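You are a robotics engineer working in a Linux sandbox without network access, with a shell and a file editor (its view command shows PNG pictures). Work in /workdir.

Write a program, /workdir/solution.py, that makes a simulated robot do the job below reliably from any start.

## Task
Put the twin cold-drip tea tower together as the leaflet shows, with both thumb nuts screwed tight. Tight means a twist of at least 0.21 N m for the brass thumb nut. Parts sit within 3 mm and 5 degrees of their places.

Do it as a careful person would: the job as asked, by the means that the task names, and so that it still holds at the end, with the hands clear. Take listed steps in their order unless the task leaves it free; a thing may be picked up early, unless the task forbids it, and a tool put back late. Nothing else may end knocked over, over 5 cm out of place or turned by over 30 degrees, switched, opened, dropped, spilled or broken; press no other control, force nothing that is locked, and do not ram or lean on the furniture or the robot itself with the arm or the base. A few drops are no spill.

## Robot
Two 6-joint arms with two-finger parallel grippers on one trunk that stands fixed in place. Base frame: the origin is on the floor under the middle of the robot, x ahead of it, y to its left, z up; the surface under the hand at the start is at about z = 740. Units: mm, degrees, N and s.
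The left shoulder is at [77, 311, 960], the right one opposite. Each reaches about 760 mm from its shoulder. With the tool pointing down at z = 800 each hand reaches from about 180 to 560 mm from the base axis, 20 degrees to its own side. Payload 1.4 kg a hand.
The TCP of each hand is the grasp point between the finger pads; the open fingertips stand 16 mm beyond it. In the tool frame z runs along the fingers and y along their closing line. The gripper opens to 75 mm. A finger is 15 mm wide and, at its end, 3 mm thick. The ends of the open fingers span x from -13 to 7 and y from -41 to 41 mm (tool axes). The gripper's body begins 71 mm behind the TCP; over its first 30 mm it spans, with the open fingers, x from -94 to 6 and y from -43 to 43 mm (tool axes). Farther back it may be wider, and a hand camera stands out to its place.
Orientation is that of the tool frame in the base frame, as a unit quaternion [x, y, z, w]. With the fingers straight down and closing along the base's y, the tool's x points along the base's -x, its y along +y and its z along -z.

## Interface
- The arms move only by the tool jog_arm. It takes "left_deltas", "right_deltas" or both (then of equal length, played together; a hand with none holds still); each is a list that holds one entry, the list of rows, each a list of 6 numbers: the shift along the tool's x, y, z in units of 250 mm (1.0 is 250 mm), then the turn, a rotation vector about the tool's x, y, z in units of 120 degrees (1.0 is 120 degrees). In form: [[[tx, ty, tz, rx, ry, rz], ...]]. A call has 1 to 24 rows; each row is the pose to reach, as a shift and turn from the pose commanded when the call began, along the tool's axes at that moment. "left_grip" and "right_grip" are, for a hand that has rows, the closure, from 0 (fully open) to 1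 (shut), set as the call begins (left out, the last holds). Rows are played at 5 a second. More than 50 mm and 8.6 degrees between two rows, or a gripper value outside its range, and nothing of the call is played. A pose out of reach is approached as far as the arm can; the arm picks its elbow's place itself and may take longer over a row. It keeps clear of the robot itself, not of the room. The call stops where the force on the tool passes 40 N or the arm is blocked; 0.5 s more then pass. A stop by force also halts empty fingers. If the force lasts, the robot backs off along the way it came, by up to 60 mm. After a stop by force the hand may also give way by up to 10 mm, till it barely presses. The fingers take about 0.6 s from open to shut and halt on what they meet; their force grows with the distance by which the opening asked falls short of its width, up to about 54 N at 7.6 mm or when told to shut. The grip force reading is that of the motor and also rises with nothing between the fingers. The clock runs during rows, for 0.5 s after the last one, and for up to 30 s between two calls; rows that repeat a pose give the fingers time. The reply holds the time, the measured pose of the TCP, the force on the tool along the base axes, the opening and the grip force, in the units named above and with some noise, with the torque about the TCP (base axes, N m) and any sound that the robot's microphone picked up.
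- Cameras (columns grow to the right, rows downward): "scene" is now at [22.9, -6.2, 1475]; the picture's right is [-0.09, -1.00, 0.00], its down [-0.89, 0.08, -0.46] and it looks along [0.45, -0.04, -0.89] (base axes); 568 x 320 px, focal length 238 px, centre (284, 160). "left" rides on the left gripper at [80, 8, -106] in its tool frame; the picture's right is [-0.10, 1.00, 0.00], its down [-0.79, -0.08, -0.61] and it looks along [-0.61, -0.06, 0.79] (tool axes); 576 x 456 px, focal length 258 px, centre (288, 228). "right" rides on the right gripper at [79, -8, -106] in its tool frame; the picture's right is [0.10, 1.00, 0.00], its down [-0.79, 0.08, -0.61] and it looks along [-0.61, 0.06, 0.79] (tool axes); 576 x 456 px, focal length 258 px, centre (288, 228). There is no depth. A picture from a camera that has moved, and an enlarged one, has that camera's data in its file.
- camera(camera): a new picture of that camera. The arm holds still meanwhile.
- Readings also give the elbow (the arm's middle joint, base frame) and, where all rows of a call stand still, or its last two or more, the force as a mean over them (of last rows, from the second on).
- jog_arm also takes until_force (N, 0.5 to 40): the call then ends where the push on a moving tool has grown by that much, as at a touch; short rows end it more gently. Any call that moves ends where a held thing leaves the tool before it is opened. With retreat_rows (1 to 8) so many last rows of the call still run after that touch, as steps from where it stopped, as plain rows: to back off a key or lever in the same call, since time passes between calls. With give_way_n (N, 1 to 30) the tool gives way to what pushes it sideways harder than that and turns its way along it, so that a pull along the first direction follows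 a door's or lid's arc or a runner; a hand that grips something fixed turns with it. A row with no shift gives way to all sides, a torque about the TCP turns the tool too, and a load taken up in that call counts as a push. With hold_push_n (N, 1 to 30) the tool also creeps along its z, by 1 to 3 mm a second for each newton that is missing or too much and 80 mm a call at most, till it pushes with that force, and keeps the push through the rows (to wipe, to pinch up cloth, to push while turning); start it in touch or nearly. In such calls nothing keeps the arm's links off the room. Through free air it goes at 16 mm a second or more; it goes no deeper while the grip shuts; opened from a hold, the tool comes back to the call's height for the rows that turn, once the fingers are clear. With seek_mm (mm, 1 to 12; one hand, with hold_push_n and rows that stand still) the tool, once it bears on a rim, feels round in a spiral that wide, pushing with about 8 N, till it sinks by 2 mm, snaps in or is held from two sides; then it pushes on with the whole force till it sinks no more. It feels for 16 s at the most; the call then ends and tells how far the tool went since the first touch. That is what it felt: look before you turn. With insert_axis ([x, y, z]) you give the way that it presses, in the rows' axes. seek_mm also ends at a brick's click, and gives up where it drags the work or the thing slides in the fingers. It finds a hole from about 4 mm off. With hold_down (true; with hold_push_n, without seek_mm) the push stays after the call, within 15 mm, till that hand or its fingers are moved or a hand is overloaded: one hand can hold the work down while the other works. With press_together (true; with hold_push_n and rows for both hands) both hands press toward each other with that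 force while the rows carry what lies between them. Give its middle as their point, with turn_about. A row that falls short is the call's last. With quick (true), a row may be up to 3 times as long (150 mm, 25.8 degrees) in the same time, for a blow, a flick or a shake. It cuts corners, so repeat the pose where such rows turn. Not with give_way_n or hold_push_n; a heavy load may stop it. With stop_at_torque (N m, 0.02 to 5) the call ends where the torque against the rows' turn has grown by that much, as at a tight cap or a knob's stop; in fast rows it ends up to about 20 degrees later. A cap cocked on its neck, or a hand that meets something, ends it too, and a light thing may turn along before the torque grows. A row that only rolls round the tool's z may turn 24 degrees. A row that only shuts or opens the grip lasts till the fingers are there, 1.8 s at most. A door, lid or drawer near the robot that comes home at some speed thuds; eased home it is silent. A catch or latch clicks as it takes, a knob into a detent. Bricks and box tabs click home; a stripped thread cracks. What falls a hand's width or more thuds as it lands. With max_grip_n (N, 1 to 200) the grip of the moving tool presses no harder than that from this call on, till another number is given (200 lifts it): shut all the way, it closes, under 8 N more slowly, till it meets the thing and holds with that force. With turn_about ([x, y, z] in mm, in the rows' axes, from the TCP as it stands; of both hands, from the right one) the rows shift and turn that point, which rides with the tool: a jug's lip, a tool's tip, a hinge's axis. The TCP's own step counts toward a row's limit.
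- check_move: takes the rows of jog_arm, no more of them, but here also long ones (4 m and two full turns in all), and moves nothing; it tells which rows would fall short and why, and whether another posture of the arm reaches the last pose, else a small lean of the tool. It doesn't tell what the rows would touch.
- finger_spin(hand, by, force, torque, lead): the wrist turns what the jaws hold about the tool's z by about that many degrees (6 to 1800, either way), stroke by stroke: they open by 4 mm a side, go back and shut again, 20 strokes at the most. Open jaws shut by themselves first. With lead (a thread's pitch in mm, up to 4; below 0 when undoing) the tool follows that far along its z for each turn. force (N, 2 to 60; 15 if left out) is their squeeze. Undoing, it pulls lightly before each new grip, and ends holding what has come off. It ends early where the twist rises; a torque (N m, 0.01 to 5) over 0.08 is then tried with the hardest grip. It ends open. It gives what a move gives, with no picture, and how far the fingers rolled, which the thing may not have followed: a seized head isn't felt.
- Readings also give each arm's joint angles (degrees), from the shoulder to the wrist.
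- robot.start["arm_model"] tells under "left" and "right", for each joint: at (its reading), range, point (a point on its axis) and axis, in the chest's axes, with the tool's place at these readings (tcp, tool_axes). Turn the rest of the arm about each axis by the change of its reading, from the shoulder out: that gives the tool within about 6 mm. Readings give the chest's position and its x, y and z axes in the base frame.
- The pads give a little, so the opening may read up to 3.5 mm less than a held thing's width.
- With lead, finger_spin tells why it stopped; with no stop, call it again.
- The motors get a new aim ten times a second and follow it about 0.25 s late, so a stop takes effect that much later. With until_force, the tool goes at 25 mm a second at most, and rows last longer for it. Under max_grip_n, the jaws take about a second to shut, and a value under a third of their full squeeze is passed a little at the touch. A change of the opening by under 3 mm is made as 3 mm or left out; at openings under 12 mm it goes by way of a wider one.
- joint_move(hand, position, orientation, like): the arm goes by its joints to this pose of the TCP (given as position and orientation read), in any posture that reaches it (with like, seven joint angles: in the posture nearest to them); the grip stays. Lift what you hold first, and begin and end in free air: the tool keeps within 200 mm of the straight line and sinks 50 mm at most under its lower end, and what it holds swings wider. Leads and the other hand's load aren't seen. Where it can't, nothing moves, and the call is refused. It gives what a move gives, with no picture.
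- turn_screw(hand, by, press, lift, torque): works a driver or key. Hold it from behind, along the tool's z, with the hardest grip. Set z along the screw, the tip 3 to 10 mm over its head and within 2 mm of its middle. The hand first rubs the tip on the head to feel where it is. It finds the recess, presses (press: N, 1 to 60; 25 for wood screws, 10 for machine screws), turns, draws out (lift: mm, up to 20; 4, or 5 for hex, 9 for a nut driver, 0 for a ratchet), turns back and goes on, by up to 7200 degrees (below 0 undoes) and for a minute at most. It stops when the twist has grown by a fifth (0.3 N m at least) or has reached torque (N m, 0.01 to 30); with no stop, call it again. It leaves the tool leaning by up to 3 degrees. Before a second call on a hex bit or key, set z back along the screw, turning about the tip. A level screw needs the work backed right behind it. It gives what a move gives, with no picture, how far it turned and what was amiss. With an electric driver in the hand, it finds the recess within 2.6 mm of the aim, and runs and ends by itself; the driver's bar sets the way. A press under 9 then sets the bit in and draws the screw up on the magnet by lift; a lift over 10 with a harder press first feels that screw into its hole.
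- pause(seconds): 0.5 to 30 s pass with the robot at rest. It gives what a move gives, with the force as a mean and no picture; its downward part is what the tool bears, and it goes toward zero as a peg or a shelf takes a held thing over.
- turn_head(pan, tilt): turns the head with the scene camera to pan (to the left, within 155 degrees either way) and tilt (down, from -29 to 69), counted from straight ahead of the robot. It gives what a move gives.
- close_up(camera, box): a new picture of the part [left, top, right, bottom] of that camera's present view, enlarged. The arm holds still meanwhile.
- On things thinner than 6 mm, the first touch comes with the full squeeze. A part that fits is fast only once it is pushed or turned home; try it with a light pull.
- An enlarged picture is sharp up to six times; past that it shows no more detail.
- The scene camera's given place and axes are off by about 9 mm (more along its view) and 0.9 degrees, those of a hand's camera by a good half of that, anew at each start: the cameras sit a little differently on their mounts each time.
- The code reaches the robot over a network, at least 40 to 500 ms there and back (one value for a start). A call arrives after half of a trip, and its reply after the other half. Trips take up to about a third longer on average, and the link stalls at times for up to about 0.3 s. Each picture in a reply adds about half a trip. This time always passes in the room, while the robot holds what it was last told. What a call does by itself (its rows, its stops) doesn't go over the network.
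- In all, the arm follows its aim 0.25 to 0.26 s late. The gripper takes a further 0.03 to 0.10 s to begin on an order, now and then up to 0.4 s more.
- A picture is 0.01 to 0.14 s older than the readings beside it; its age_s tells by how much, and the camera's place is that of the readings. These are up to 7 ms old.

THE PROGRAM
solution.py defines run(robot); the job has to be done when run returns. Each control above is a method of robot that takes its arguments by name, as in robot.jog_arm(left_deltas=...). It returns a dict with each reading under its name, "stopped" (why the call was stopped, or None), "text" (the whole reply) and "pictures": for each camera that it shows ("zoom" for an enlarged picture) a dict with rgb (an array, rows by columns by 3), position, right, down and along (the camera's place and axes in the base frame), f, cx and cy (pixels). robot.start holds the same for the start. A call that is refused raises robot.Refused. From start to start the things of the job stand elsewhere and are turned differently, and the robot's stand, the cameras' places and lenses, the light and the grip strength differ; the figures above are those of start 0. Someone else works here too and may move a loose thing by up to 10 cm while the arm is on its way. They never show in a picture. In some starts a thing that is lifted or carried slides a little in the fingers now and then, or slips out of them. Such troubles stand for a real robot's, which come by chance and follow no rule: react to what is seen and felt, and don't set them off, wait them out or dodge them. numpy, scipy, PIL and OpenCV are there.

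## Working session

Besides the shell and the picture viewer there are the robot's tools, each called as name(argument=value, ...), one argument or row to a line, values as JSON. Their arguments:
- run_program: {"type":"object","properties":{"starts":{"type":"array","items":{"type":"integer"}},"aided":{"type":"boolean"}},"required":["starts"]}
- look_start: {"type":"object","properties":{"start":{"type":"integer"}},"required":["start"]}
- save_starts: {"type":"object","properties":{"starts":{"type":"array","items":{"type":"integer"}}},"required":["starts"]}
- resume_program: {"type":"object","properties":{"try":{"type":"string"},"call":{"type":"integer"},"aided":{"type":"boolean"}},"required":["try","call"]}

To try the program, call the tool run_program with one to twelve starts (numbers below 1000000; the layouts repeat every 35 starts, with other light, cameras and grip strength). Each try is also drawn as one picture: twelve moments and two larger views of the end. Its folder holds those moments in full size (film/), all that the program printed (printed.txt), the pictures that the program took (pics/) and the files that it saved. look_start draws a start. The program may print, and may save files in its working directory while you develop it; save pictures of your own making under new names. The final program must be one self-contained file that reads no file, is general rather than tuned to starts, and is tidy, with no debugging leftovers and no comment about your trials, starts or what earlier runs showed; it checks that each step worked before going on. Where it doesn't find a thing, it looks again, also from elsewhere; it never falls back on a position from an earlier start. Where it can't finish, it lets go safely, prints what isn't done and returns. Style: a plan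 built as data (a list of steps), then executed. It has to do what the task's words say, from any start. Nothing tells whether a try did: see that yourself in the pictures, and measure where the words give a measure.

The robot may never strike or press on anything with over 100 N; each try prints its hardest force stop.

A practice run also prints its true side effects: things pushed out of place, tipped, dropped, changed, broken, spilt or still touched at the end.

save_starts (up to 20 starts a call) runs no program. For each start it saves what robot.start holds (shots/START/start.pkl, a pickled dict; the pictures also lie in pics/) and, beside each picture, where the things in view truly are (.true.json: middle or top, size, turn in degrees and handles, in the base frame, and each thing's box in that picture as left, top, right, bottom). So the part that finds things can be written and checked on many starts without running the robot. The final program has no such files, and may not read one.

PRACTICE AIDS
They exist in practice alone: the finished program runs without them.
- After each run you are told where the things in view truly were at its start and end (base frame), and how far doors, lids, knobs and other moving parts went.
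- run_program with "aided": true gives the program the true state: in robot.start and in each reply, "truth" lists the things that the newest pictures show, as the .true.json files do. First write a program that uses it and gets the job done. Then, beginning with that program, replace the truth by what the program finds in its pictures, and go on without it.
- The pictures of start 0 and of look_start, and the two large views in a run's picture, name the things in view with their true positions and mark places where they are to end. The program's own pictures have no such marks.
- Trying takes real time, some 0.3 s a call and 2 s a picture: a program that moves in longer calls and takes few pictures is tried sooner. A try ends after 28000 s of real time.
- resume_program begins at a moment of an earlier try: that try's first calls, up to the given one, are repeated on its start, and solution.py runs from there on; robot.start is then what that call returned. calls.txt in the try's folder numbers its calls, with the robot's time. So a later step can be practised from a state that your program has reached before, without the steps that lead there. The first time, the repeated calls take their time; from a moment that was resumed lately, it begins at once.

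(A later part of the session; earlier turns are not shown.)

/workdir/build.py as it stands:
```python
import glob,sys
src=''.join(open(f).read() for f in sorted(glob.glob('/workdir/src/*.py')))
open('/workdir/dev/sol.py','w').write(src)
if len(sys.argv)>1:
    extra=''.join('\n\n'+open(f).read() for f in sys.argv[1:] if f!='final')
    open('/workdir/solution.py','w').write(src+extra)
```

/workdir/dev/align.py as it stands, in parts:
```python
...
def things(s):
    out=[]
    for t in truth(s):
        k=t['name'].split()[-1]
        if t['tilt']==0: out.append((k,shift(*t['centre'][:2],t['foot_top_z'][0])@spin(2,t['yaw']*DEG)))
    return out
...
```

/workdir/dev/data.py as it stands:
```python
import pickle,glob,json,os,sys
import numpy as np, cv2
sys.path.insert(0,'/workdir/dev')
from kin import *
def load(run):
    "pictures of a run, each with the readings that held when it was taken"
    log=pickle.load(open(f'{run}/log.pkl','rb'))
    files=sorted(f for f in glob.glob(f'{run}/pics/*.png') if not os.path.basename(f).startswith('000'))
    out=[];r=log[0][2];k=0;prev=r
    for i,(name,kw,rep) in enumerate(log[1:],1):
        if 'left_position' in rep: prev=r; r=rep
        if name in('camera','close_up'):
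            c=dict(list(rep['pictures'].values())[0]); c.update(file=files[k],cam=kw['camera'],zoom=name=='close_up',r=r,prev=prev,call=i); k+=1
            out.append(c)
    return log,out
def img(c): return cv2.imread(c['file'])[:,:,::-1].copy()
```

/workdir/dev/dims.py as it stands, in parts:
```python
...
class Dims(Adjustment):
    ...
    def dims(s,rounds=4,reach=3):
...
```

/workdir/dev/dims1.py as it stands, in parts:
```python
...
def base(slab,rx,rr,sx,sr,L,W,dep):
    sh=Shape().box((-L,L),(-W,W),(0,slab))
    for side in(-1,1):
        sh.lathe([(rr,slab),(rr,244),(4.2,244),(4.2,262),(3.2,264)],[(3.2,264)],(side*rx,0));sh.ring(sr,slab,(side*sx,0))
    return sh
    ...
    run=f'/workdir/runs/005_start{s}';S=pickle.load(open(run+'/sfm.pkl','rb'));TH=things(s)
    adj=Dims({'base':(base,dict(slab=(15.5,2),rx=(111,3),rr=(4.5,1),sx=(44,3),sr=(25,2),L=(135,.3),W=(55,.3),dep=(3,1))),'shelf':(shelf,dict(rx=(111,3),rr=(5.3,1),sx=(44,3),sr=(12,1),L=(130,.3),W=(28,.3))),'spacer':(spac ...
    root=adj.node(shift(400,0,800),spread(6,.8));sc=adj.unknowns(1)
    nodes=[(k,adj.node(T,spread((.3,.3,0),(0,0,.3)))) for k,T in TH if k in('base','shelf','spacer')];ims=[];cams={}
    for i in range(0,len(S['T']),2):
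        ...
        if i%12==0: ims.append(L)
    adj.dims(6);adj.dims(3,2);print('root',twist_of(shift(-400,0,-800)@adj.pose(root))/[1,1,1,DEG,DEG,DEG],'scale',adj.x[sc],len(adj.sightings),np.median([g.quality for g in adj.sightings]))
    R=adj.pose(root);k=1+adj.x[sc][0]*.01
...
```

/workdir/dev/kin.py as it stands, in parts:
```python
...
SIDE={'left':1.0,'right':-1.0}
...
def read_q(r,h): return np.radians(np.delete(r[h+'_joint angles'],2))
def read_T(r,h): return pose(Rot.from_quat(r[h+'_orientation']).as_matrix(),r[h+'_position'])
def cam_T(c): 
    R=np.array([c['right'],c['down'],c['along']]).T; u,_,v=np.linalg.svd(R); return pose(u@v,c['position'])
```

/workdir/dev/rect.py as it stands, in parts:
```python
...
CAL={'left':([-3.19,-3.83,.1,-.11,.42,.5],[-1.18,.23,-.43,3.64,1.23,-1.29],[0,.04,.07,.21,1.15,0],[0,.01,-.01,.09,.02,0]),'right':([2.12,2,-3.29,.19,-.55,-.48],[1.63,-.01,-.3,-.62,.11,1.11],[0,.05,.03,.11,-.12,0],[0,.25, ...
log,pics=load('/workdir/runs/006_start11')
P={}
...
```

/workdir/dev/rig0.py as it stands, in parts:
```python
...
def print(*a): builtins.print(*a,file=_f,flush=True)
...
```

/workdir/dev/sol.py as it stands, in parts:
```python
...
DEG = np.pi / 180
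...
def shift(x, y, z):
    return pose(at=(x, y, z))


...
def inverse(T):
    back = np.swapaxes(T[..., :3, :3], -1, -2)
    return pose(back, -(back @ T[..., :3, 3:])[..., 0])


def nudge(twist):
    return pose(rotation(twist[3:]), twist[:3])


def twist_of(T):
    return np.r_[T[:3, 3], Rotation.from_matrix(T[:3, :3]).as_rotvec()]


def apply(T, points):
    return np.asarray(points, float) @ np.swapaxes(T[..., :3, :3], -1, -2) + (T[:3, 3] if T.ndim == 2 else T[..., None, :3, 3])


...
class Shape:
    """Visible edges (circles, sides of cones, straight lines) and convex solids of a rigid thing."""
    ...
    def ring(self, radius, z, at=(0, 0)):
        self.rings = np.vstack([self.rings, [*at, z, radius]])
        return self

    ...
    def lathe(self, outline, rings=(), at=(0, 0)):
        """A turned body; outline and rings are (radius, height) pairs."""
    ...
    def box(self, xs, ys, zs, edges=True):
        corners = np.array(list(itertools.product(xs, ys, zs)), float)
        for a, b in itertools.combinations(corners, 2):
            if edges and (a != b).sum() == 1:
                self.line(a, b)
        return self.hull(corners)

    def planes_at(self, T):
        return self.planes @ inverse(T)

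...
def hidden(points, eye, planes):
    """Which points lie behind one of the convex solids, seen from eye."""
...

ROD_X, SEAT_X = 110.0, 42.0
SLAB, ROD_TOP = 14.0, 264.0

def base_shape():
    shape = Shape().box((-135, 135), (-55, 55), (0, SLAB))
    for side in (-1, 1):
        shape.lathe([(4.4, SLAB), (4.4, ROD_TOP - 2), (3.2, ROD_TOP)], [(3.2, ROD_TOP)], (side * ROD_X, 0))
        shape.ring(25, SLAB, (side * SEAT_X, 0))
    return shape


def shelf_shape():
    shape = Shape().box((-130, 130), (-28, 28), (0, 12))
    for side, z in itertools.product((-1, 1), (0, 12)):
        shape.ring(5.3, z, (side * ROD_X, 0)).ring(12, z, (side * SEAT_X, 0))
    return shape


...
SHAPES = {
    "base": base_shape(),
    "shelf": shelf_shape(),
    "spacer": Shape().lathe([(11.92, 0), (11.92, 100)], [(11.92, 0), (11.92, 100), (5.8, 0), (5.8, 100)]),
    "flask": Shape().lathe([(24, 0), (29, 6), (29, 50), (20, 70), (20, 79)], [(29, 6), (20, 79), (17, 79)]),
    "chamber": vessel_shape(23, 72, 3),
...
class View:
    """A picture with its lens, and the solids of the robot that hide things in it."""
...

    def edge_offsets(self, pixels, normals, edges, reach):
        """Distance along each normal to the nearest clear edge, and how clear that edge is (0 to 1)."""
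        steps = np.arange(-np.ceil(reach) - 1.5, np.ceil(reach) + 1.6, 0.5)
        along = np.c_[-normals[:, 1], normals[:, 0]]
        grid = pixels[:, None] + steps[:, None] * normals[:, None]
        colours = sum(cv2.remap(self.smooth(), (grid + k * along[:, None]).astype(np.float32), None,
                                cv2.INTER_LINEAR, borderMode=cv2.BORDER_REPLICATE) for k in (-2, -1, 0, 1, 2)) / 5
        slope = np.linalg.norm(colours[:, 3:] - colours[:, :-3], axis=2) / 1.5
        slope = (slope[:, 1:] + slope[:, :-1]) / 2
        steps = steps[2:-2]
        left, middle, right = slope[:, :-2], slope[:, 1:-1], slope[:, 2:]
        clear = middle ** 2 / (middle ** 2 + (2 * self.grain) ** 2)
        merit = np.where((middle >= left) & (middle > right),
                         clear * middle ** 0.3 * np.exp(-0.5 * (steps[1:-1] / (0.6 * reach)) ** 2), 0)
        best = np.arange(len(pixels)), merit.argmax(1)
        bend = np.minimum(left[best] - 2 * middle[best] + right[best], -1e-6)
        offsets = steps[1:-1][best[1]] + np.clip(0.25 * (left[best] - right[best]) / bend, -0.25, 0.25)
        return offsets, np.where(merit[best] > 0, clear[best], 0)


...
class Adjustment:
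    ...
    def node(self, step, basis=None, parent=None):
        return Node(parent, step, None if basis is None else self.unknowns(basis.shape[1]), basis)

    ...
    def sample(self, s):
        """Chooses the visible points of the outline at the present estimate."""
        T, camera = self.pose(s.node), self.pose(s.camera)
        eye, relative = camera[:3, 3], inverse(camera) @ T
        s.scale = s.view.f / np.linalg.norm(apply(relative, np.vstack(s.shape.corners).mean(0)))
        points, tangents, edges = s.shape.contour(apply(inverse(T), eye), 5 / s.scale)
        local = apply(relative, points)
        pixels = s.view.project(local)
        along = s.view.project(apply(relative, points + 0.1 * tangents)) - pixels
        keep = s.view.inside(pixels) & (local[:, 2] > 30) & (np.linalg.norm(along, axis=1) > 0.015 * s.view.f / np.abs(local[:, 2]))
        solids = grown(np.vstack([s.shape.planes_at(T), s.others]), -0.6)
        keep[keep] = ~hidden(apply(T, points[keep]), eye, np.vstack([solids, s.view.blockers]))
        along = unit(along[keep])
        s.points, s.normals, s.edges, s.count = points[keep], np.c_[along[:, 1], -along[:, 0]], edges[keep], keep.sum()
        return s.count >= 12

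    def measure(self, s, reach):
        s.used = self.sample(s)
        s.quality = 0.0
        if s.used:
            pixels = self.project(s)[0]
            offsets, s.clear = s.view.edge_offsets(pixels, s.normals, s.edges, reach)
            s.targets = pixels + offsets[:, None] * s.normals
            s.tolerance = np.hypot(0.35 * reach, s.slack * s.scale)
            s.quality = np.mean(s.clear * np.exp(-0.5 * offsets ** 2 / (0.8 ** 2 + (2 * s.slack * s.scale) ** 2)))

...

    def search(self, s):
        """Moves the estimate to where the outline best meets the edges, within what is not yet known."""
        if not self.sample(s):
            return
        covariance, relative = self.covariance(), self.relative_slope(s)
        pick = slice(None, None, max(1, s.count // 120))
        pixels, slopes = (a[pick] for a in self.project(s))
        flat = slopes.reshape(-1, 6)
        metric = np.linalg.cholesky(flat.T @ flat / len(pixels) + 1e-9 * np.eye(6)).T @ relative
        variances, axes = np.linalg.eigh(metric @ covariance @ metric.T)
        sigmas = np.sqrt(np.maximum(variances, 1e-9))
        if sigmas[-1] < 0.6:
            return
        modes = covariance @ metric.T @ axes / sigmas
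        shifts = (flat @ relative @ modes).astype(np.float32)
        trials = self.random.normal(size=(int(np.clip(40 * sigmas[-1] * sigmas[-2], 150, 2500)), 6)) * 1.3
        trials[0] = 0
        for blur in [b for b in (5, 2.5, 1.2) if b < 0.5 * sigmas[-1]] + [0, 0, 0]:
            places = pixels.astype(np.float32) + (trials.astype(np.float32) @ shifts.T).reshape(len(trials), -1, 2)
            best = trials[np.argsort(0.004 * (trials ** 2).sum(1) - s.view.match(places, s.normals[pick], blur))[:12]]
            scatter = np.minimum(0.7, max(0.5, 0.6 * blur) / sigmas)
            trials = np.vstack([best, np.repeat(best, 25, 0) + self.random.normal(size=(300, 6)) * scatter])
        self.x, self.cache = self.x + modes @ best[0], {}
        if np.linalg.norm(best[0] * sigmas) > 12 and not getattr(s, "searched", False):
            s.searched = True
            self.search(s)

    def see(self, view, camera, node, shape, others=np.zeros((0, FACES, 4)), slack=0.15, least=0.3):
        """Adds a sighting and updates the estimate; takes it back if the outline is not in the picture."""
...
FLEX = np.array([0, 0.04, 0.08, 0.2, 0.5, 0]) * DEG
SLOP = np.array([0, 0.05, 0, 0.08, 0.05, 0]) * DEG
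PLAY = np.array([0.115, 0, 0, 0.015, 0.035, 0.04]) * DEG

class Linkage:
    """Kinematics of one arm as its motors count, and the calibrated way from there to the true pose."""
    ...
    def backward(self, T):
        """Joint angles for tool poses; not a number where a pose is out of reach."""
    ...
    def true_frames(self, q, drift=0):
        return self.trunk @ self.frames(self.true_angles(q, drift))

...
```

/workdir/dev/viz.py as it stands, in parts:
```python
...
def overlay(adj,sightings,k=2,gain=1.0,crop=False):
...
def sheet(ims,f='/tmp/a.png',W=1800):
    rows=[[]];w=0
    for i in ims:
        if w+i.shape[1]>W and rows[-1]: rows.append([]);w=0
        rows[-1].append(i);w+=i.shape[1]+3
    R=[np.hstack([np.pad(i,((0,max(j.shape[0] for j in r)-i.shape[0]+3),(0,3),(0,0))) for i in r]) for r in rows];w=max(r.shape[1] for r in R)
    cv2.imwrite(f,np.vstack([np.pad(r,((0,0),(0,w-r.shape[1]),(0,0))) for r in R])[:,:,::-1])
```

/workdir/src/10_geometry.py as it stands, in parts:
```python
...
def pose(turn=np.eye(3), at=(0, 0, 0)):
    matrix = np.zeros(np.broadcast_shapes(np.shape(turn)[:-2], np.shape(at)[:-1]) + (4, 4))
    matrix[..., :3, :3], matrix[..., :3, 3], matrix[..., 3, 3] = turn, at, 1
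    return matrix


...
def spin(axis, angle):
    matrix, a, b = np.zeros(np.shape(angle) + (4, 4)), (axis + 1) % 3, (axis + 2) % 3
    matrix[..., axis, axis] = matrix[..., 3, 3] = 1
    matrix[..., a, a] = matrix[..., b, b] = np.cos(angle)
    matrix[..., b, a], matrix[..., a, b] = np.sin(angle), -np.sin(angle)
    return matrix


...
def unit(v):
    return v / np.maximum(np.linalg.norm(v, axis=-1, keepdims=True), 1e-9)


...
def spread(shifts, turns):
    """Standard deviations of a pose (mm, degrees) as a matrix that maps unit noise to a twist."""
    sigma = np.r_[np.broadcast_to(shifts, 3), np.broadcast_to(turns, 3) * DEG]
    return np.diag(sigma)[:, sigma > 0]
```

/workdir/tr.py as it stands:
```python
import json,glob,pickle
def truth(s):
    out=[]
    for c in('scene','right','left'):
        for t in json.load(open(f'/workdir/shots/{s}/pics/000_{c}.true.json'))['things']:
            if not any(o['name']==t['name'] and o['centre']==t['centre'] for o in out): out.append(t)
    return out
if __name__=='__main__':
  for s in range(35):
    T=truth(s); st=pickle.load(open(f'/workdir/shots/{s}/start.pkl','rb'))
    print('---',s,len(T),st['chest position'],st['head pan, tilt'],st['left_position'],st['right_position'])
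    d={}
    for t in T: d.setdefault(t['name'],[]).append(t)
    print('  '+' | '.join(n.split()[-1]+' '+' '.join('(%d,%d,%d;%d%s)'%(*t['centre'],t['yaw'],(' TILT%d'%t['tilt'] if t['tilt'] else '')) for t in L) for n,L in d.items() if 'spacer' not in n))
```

```bash
cd /workdir; python3 - <<'E'
s=open('src/20_shapes.py').read()
s=s.replace('''ROD_X, SEAT_X = 110.0, 42.0
SLAB, ROD_TOP = 14.0, 264.0''','''ROD_X, SEAT_X = 112.0, 45.0
SLAB, ROD_TOP = 20.0, 264.0''')
s=s.replace("[(4.4, SLAB), (4.4, ROD_TOP - 2), (3.2, ROD_TOP)], [(3.2, ROD_TOP)]","[(3.9, SLAB), (3.9, ROD_TOP - 2), (2.9, ROD_TOP)], [(2.9, ROD_TOP)]").replace("shape.ring(25, SLAB","shape.ring(25.5, SLAB")
s=s.replace("shape.ring(5.3, z, (side * ROD_X, 0)).ring(12, z,","shape.ring(4.25, z, (side * ROD_X, 0)).ring(11.2, z,").replace("(5.8, 0), (5.8, 100)","(5.2, 0), (5.2, 100)")
open('src/20_shapes.py','w').write(s)
s=open('src/40_arm.py').read()
s=s.replace("PLAY = np.array([0.115, 0, 0, 0.015, 0.035, 0.04]) * DEG","PLAY = np.array([0.115, 0, 0, 0, 0, 0]) * DEG")
open('src/40_arm.py','w').write(s)
s=open('src/30_fitting.py').read()
s=s.replace('''        keep[keep] = ~hidden(apply(T, points[keep]), eye, np.vstack([solids, s.view.blockers]))''','''        keep[keep] = ~hidden(local[keep], np.zeros(3), np.vstack([solids @ camera, s.view.blockers]))''')
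s=s.replace("def edge_offsets(self, pixels, normals, edges, reach)","def edge_offsets(self, pixels, normals, reach)").replace("s.normals, s.edges, reach)","s.normals, reach)")
s=s.replace("def search(self, s):","def search(self, s, again=True):").replace('''        if np.linalg.norm(best[0] * sigmas) > 12 and not getattr(s, "searched", False):
            s.searched = True
            self.search(s)''','''        if again and np.linalg.norm(best[0] * sigmas) > 12:
            self.search(s, False)''')
open('src/30_fitting.py','w').write(s)
E
python3 build.py
sed -i 's/slab=(15.5,2),rx=(111,3),rr=(4.5,1),sx=(44,3),sr=(25,2)/slab=(20,1),rx=(112,1),rr=(3.9,1),sx=(45,1),sr=(25.5,1)/; s/rx=(111,3),rr=(5.3,1),sx=(44,3),sr=(12,1)/rx=(112,1),rr=(4.25,1),sx=(45,1),sr=(11.2,1)/; s/b=(5.8,1)/b=(5.2,1)/; s/(4.2,244),(4.2,262),(3.2,264)\],\[(3.2,264)/(3.8,244),(3.8,262),(2.9,264)],[(2.9,264)/; s/L=(135,.3)/L=(135,.03)/; s/L=(130,.3)/L=(130,.03)/; s/spread((.3,.3,0),(0,0,.3))/spread((.4,.4,0),(0,0,.3))/; s/adj.dims(6);adj.dims(3,2)/adj.dims(4,2)/' dev/dims1.py; export OPENBLAS_NUM_THREADS=1; time python3 dev/dims1.py
cat > dev/fit4.py <<'E'
import sys,pickle;sys.path[:0]=['/workdir/dev','/workdir']
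from sol import *
import kin
from scipy.optimize import least_squares
np.set_printoptions(precision=2,suppress=True,linewidth=170)
def calib(s,h,show=False):
    S=pickle.load(open(f'/workdir/runs/005_start{s}/sfm.pkl','rb'));L=Linkage(kin.SIDE[h])
    D=[(T,p) for T,p,n in zip(S['Ttrue'],S['pics'],S['n']) if n>60 and p['cam']==h]
    Ms=[inverse(kin.read_T(p['r'],h))@kin.cam_T(p) for T,p in D];M=Ms[0]@nudge(np.mean([twist_of(inverse(Ms[0])@m) for m in Ms],0))
    Q=L.backward(np.array([kin.cam_T(p)@inverse(M) for T,p in D]));dr=np.sign(Q-np.array([kin.read_q(p['prev'],h) for T,p in D]))[:,:1];TT=np.array([T for T,p in D])
    sg=np.r_[20,20,20,2*DEG,2*DEG,.001*DEG,4,4,4,[.5*DEG]*3,[3*DEG]*6,0,.02*DEG,.04*DEG,.1*DEG,.25*DEG,0];C=shift(60,300*kin.SIDE[h],900)
    def res(x,raw=False):
        v=x*sg;L.trunk=C@nudge(v[:6])@inverse(C);L.offsets=v[12:18];L.flex=FLEX+v[18:];L.mount=M@nudge(v[6:12])
        E=inverse(L.true_frames(Q,dr)[:,6]@L.mount)@TT;e=np.c_[E[:,:3,3],Rotation.from_matrix(E[:,:3,:3]).as_rotvec()/DEG]
        return e if raw else np.r_[(e/[.5,.5,.5,.07,.07,.07]).ravel(),x]
    x=least_squares(res,np.zeros(24),loss='soft_l1').x;e=res(x,True);v=x*sg;L.given=M
    if show: print(s,h,'trunk',v[:3],v[3:6]/DEG,'mount',v[6:9],v[9:12]/DEG,'off',v[12:18]/DEG,'flex',L.flex/DEG,'mad',1.48*np.median(abs(e),0),'\n     true mount',L.mount[:3,3],twist_of(L.mount)[3:]/DEG,'given',M[:3,3],twist_of(M)[3:]/DEG)
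    return L
if __name__=='__main__':
    for s in(11,9,17):
        for h in kin.SIDE: calib(s,h,True)
E
python3 dev/fit4.py
```

```text
base slab=20.11(0.08) rx=112.50(0.06) rr=3.74(0.04) sx=45.06(0.09) sr=25.64(0.06) L=135.04(0.03) W=54.98(0.05) dep=3.00(1.00)
shelf rx=112.12(0.10) rr=4.17(0.06) sx=45.16(0.09) sr=11.15(0.06) L=130.03(0.03) W=27.91(0.04)
spacer r=11.90(0.03) b=5.14(0.06)
root [ 0.04  0.44  0.11 -0.01 -0.05  0.  ] scale [-0.18] 179 0.7358470612325853
base slab=19.84(0.08) rx=112.31(0.06) rr=3.63(0.04) sx=45.03(0.09) sr=25.66(0.07) L=135.05(0.03) W=54.91(0.05) dep=3.00(1.00)
shelf rx=112.11(0.11) rr=4.20(0.07) sx=45.18(0.12) sr=11.02(0.08) L=130.01(0.03) W=27.86(0.04)
spacer r=11.69(0.03) b=5.06(0.06)
root [-0.6  -3.08  1.51 -0.05 -0.03 -0.04] scale [0.89] 166 0.7036564305027837
base slab=20.45(0.08) rx=112.47(0.06) rr=3.80(0.03) sx=45.14(0.09) sr=25.66(0.06) L=135.06(0.03) W=54.95(0.05) dep=3.00(1.00)
shelf rx=112.29(0.10) rr=4.15(0.06) sx=45.29(0.11) sr=11.09(0.07) L=130.03(0.03) W=27.95(0.04)
spacer r=11.86(0.02) b=5.18(0.05)
root [-0.32  0.13  0.47 -0.07 -0.08 -0.06] scale [-0.02] 158 0.7817971793206615
11 left trunk [14.12 -1.18 -2.92] [-0.07 -0.27 -0.  ] mount [-3.05 -3.43 -0.4 ] [-0.15  0.38  0.57] off [ 0.59  0.15 -0.73  3.88  1.34 -1.27] flex [0.   0.03 0.06 0.17 0.75 0.  ] mad [0.56 0.63 0.3  0.06 0.07 0.06] 
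     true mount [  82.24    5.03 -104.  ] [-29.02 -31.13  92.15] given [  79.      7.78 -105.78] [-28.41 -31.4   91.76]
11 right trunk [-2.93 -1.81  0.75] [ 0.04 -0.9  -0.  ] mount [ 2.11  0.87 -2.45] [ 0.2  -0.59 -0.46] off [-0.    0.47 -0.46 -0.71  0.02  1.18] flex [0.   0.05 0.08 0.18 0.68 0.  ] mad [0.33 0.58 0.37 0.04 0.05 0.05] 
     true mount [  81.53   -6.55 -108.27] [-29.83 -28.14  80.91] given [  80.52   -8.57 -105.8 ] [-30.53 -27.72  81.12]
9 left trunk [-13.85   1.43   1.31] [ 0.28 -0.87 -0.  ] mount [-2.76  0.71 -2.49] [0.01 0.08 0.21] off [-0.23  0.6  -1.22 -2.73 -1.03 -1.08] flex [0.   0.05 0.12 0.08 0.59 0.  ] mad [0.57 0.71 0.31 0.05 0.09 0.08] 
     true mount [  80.16    5.17 -108.24] [-28.57 -31.21  91.94] given [  78.93    7.83 -105.84] [-28.44 -31.31  91.77]
9 right trunk [ 0.14 -0.28  2.38] [ 0.04 -0.41 -0.  ] mount [-3.67 -0.41 -2.89] [-0.27 -0.12 -0.04] off [-0.28 -0.15  0.2  -0.44 -0.73 -2.6 ] flex [0.   0.04 0.07 0.18 0.73 0.  ] mad [0.34 0.43 0.52 0.04 0.04 0.02] 
     true mount [  82.1   -12.65 -107.74] [-30.7  -28.01  81.07] given [  80.38   -8.79 -105.7 ] [-30.57 -27.71  81.12]
17 left trunk [ 2.9   0.64 -0.42] [ 0.12 -0.6   0.  ] mount [-1.06  0.44  2.02] [-0.13  0.43  0.41] off [-0.02  0.34 -0.46  0.52 -0.59 -0.58] flex [0.   0.03 0.07 0.21 0.51 0.  ] mad [0.61 0.62 0.44 0.07 0.09 0.04] 
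     true mount [  78.37    6.89 -105.16] [-29.07 -31.04  91.97] given [  79.85    8.11 -106.49] [-28.5  -31.32  91.75]
17 right trunk [-12.04  -3.31   0.88] [ 0.1  -0.38  0.  ] mount [ 2.06  0.21 -1.32] [-0.18  0.14  0.1 ] off [ 0.85  0.17 -0.84 -2.58  2.08  2.32] flex [0.   0.05 0.1  0.2  0.52 0.  ] mad [0.31 0.52 0.4  0.05 0.08 0.07] 
     true mount [  80.09   -5.74 -106.35] [-30.89 -27.68  81.04] given [  79.25   -7.72 -105.18] [-30.61 -27.68  81.03]
real	1m7.685s
user	1m7.340s
sys	0m0.276s
```

```bash
cd /workdir; cat > dev/r6.py <<'E'
from dims import *
from fit4 import calib
import kin,os
def pictures(run,s=11):
    log,pics=load(run);L={h:calib(s,h) for h in kin.SIDE};P={}
    for p in pics:
        h=p['cam']
        if h=='scene': p['T']=kin.cam_T(p)
        else:
            q=L[h].backward(kin.cam_T(p)@inverse(L[h].given));p['tool']=L[h].true_frames(q,np.sign(q[0]-kin.read_q(p['prev'],h)[0]))[6];p['T']=p['tool']@L[h].mount
        P[int(os.path.basename(p['file'])[:3])]=p
    return P,L
def proj(p,X):
    v=(X-p['T'][:3,3])@p['T'][:3,:3];return v[...,:2]/v[...,2:]*p['f']+[p['cx']-.5,p['cy']-.5]
def rect(p,O,U,V,ur,vr,k=6,gain=1.3,gamma=.8):
    us=np.arange(ur[0],ur[1],1/k);vs=np.arange(vr[1],vr[0],-1/k)
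    X=np.array(O)+us[None,:,None]*np.array(U)+vs[:,None,None]*np.array(V);uv=proj(p,X).astype(np.float32)
    I=cv2.remap(img(p),uv[...,0],uv[...,1],cv2.INTER_CUBIC);I=np.clip(255*(I/255.)**gamma*gain,0,255).astype(np.uint8);g=5 if k>2.5 else 10
    for u in range(int(ur[0]),int(ur[1])):
        for v in range(int(vr[0]),int(vr[1])):
            if u%g==0 and v%g==0: cv2.circle(I,(int((u-ur[0])*k),int((vr[1]-v)*k)),1,(255,255,0) if u%(2*g)==0 and v%(2*g)==0 else (255,0,255),-1)
    for u in range(int(ur[0]),int(ur[1])):
        if u%10==0 and (k>3 or u%20==0): cv2.putText(I,str(u),(int((u-ur[0])*k)-8,12),0,.4,(255,255,255))
    for v in range(int(vr[0]),int(vr[1])):
        if v%10==0 and (k>2 or v%20==0): cv2.putText(I,str(v),(0,int((vr[1]-v)*k)+4),0,.4,(255,255,255))
    return I
def side(p,O,ur,vr,k=6,**kw):
    d=np.array(O)-p['T'][:3,3];U=np.array([d[1],-d[0],0])/np.hypot(*d[:2]);return rect(p,O,U,[0,0,1],ur,vr,k,**kw)
if __name__=='__main__':
    P,L=pictures('/workdir/runs/006_start11')
    sheet([side(P[10],(469,-304,740),(-35,35),(-12,92),5),side(P[15],(451,-410,740),(-30,30),(-12,92),5),side(P[20],(359,-369,740),(-25,25),(-12,92),5),side(P[25],(744,-342,740),(-35,35),(-8,100),5),side(P[36],(477.9,-129,960),(-12,12),(0,50),11),
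          side(P[53],(567.5,296,810),(-22,22),(-5,35),9),side(P[48],(565,236,810),(-15,15),(-5,35),9),rect(P[45],(508,298,848),(1,0,0),(0,1,0),(-16,16),(-16,16),11),rect(P[27],(337,-469,759),(1,0,0),(0,1,0),(-35,35),(-35,35),5)],W=1700)
E
python3 dev/r6.py
```

```text
(no output)
```

View /tmp/a.png

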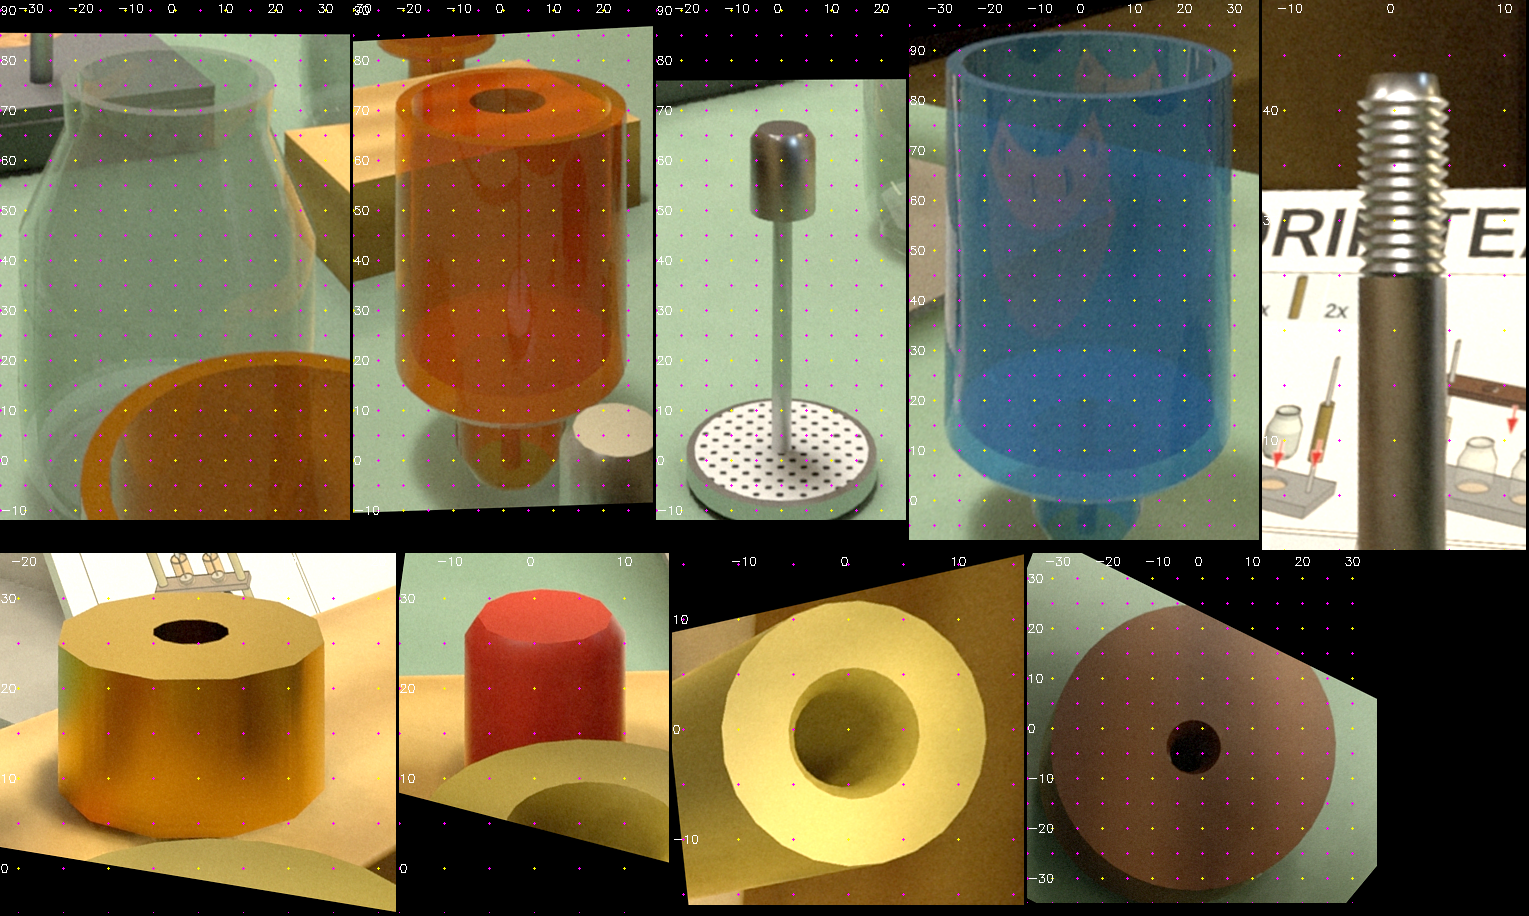

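```bash
cd /workdir; cat > dev/dims2.py <<'E'
from r6 import *
from align import things
def flask(r0,z0,z1,rn,zn,rl,ri,fl): return Shape().lathe([(r0,0),(29,z0),(29,z1),(rn,zn),(rl,79)],[(r0,0),(rl,79),(ri,79)])
def vessel(R,H):
    def f(r0,z0,rs,zs,wall,fl): return Shape().lathe([(r0,0),(rs,z0),(rs,zs),(R,zs),(R,H)],[(r0,0),(R,zs),(R,H),(R-wall,H)])
    return f
def filt(R,z1,rs,zk,rk,rt,z0): return Shape().lathe([(R,z0),(R,z1),(rs,z1),(rs,zk),(rk,zk),(rk,66.5),(rt,68)],[(R,z0),(R,z1),(rk,zk),(rt,68)])
def lid(z1,rh,R): return Shape().lathe([(24,0),(24,z1),(R,z1),(R,19)],[(R,z1),(R,19),(rh,19)])
def nut(R,z0,z1,b): return Shape().lathe([(R,z0),(R,z1)],[(R,z0),(R,z1),(b,z1)])
def needle(R,z0,rt,z1): return Shape().lathe([(R,z0),(R,93),(rt,z1)],[(R,z0),(rt,z1)])
def caddy(x0,x1,y0,y1,bx0,bx1,by0,by1,h): return Shape().box((x0,x1),(y0,y1),(0,8)).box((bx0,bx1),(by0,by1),(8,h))
P,L=pictures('/workdir/runs/006_start11');TH=things(11)
S=pickle.load(open('/workdir/runs/005_start11/sfm.pkl','rb'))
if len(sys.argv)>1:
    C=shift(506.5,268,740)@spin(2,-92.2*DEG);O=C[:3,3];U,V=C[:3,0],C[:3,1];ims=[]
    best=lambda X:sorted([dict(p,T=T) for T,p,n in zip(S['Ttrue'],S['pics'],S['n']) if n>80],key=lambda p:np.linalg.norm(proj(p,np.array(X))-[288,120])+.5*np.linalg.norm(p['T'][:3,3]-X)+300*((X-p['T'][:3,3])@p['T'][:3,2]<0))
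    b=best(O)
    ims=[rect(b[0],O+[0,0,8],U,V,(-140,140),(-50,110),2.4),rect(b[1],O+[0,0,8],U,V,(-140,140),(-50,110),2.4),rect(b[0],O+[0,0,80],U,V,(-140,140),(-50,110),2.4),rect(P[60],O+[0,0,80],U,V,(-140,140),(-50,110),2.4)]
    C=shift(380.5,317,740)@spin(2,-94*DEG);b=best(C[:3,3]);ims.append(rect(b[0],C[:3,3]+[0,0,12],C[:3,0],C[:3,1],(-140,140),(-100,100),2))
    O=np.array([540,-350,740.]);b=best(O);ims.append(rect(b[0],O+[0,0,30],[0,-1,0],[1,0,0],(-160,160),(-80,80),2.2))
    sheet(ims,W=1400);sys.exit()
adj=Dims({'flask':(flask,dict(r0=(25,2),z0=(6,3),z1=(50,3),rn=(20,2),zn=(72,2),rl=(20.5,1),ri=(17.5,1),fl=(4,1))),
 'chamber':(vessel(23,72),dict(r0=(7,2),z0=(6,3),rs=(10.2,1),zs=(17,3),wall=(3,1),fl=(3,1))),'tank':(vessel(28,92),dict(r0=(7,2),z0=(6,3),rs=(10.2,1),zs=(17,3),wall=(2.5,1),fl=(3,1))),
 'filter':(filt,dict(R=(18.5,.3),z1=(4,2),rs=(2,.5),zk=(52,2),rk=(6.5,.5),rt=(5,1),z0=(.5,1))),'lid':(lid,dict(z1=(8,3),rh=(5.2,1),R=(28.5,.5))),
 'nut':(nut,dict(R=(14.8,1),z0=(80,2),z1=(96,2),b=(4.2,.5))),'needle':(needle,dict(R=(8.8,.5),z0=(77,3),rt=(7.2,1),z1=(95,.5)))})
TH+=[('nut',shift(567.5,296,740)),('nut',shift(570,356,740)),('needle',shift(565,236,743)),('needle',shift(562.7,176,743))]
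nodes=[(k,adj.node(T,spread((.4,.4,0) if k not in('nut','needle') else (2,2,0),(0,0,.3)))) for k,T in TH];ims=[]
others=np.vstack([(adj.shapes if a in adj.shapes else SHAPES)[a].planes_at(b) for a,b in TH])
for i,p in [(i,p) for i,p in P.items() if p['cam']!='scene']+[(0,dict(p,T=T)) for T,p,n in list(zip(S['Ttrue'],S['pics'],S['n']))[::3] if n>80]:
    cam=adj.node(p['T'],spread(.8,.12) if i else spread(.4,.05));v=View(img(p),p['f'],(p['cx'],p['cy']))
    G=[adj.see(v,cam,n,(adj.shapes if k in adj.shapes else SHAPES)[k],others,least=.15) for k,n in nodes]
    if i in(10,12,15,17,20,22,25,27,48,53,55,30): ims.append([g for g in G if g.used] or G)
adj.dims(4,6);adj.dims(4,3)
print([(k,adj.pose(n)[:3,3]) for k,n in nodes[-4:]])
sheet([overlay(adj,L,.75) for L in ims])
E
export OPENBLAS_NUM_THREADS=1; time python3 dev/dims2.py
```

```text
flask r0=25.24(0.08) z0=8.43(0.43) z1=49.72(0.22) rn=20.04(0.06) zn=70.02(0.23) rl=21.00(0.04) ri=17.90(0.05) fl=4.00(1.00)
chamber r0=7.57(0.10) z0=5.52(0.67) rs=11.11(0.41) zs=17.63(0.12) wall=2.97(0.04) fl=3.00(1.00)
tank r0=7.44(0.11) z0=4.67(1.40) rs=10.44(0.89) zs=20.49(0.11) wall=1.68(0.10) fl=3.00(1.00)
filter R=18.52(0.04) z1=4.85(0.11) rs=1.96(0.03) zk=52.20(0.09) rk=6.42(0.03) rt=4.97(0.04) z0=1.57(0.12)
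lid z1=6.42(0.23) rh=5.42(0.06) R=28.54(0.09)
nut R=14.67(0.02) z0=80.13(0.05) z1=96.00(0.04) b=4.11(0.03)
needle R=8.77(0.02) z0=77.21(0.07) rt=7.31(0.03) z1=94.84(0.05)
flask r0=25.41(0.08) z0=8.85(0.52) z1=49.97(0.20) rn=20.01(0.06) zn=69.94(0.25) rl=21.08(0.05) ri=17.86(0.05) fl=4.00(1.00)
chamber r0=7.56(0.10) z0=4.89(0.33) rs=10.75(0.19) zs=17.75(0.12) wall=3.00(0.04) fl=3.00(1.00)
tank r0=7.76(0.10) z0=4.28(1.39) rs=10.50(0.89) zs=21.17(0.10) wall=1.48(0.11) fl=3.00(1.00)
filter R=18.60(0.04) z1=5.02(0.11) rs=1.97(0.03) zk=52.19(0.09) rk=6.45(0.03) rt=5.00(0.04) z0=1.36(0.13)
lid z1=6.45(0.24) rh=5.44(0.06) R=28.61(0.09)
nut R=14.67(0.02) z0=80.06(0.05) z1=95.93(0.04) b=4.10(0.03)
needle R=8.75(0.02) z0=77.11(0.07) rt=7.26(0.03) z1=94.78(0.05)
[('nut', array([568.01, 295.35, 740.  ])), ('nut', array([570.74, 355.28, 740.  ])), ('needle', array([565.48, 235.49, 743.  ])), ('needle', array([562.92, 175.57, 743.  ]))]
real	2m28.047s
user	2m27.646s
sys	0m0.319s
```

View /tmp/a.png

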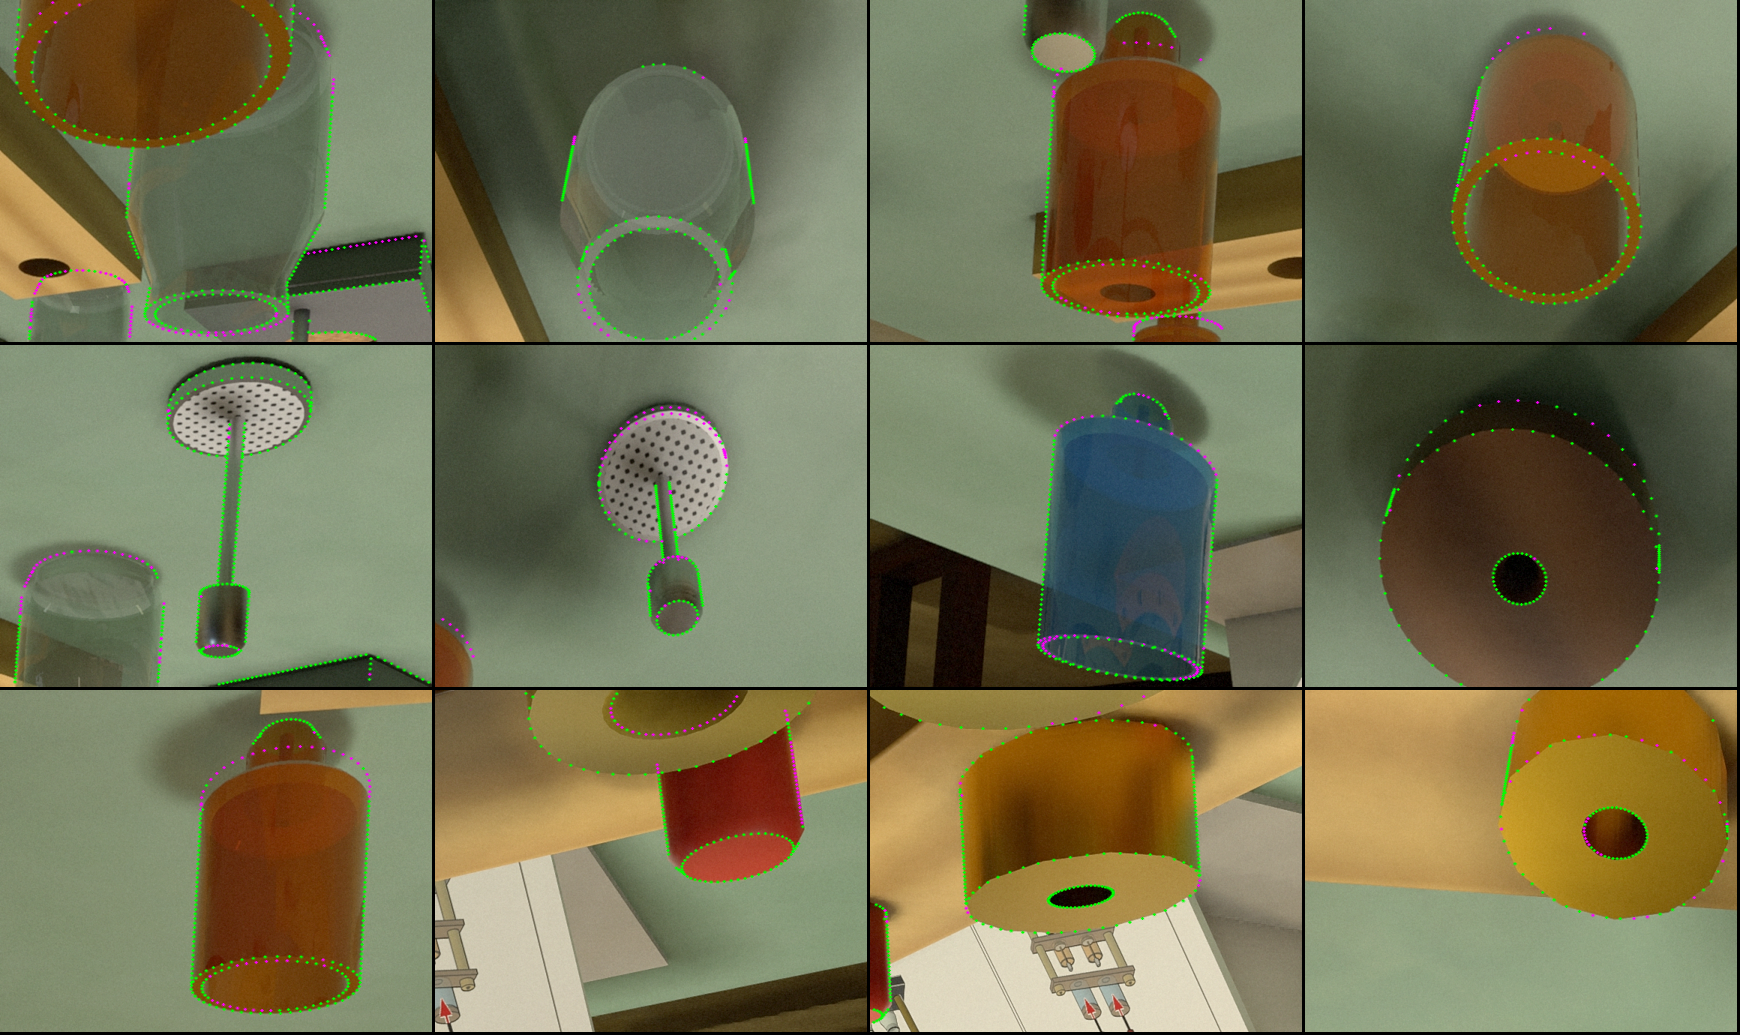

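```bash
cd /workdir; export OPENBLAS_NUM_THREADS=1; python3 dev/dims2.py x && echo ok
```

```text
ok
```

View /tmp/a.png

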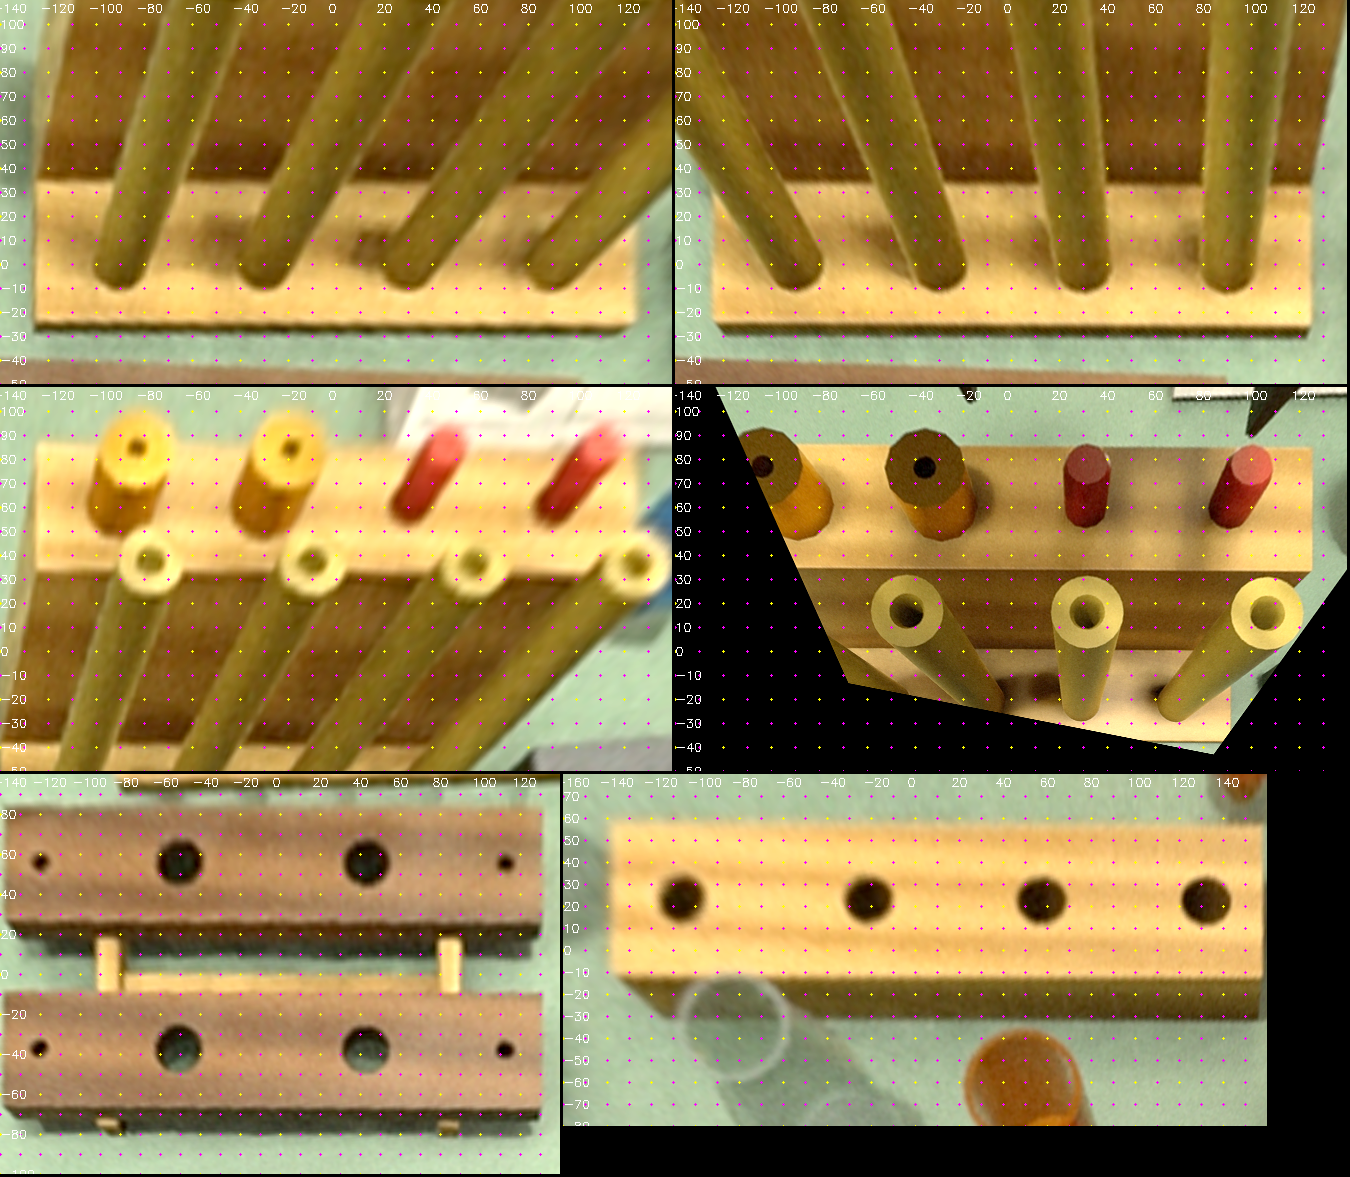

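```bash
cd /workdir; export OPENBLAS_NUM_THREADS=1; cat > t.py <<'E'
import sys;sys.path.insert(0,'dev')
from r6 import *
ims=[]
for s in (11,9,17):
    S=pickle.load(open(f'runs/005_start{s}/sfm.pkl','rb'));X=S['Xtrue']
    Y=X[(X[:,2]>860)&(X[:,2]<1100)&(X[:,0]>500)&(X[:,0]<1000)&(abs(X[:,1])<400)];rng=np.random.default_rng(0);best=None
    for _ in range(500):
        a,b,c=Y[rng.choice(len(Y),3,False)];n=unit(np.cross(b-a,c-a));k=abs((Y-a)@n)<2
        if best is None or k.sum()>best.sum(): best=k
    Z=Y[best];c=Z.mean(0);n=np.linalg.svd(Z-c)[2][2];n*=-np.sign(n[0]);U=unit(np.cross(UP,n));V=np.cross(n,U);O=c+V*(740-c[2])/V[2]
    print(s,len(Z),'normal',n,'lean',np.degrees(np.arcsin(n[2])),'foot',O,'yaw',np.degrees(np.arctan2(U[1],U[0])))
    b=sorted([dict(p,T=T) for T,p,m in zip(S['Ttrue'],S['pics'],S['n']) if m>80],key=lambda p:np.linalg.norm(proj(p,O+V*150)-[288,170])+3000*((O-p['T'][:3,3])@p['T'][:3,2]<0)-.3*np.linalg.norm(O-p['T'][:3,3]))
    ims.append(rect(b[0],O,U,V,(-260,260),(-20,330),1.1,1,1))
P,L=pictures('runs/006_start11')
ims.append(rect(P[7],(0,0,740),(0,-1,0),(1,0,0),(-700,800),(-50,1000),.6,1,.6))
sheet(ims,W=1750)
E
sed -i 's/g=5 if k>2.5 else 10/g=5 if k>2.5 else 10 if k>1.5 else 50/; s/if u%10==0 and (k>3 or u%20==0)/if u%10==0 and (k>3 or u%(2*g)==0)/; s/if v%10==0 and (k>2 or v%20==0)/if v%10==0 and (k>2 or v%(2*g)==0)/' dev/r6.py; python3 t.py
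```

```text
11 484 normal [-0.86  0.01  0.51] lean 30.367003194439683 foot [696.48 -42.05 740.  ] yaw -90.66686848774198
9 514 normal [-0.86  0.04  0.51] lean 30.361375125082066 foot [679.32  84.01 740.  ] yaw -92.9345277874487
17 407 normal [-0.86  0.02  0.51] lean 30.405131572073202 foot [687.47  -3.9  740.  ] yaw -91.54631779554038
```

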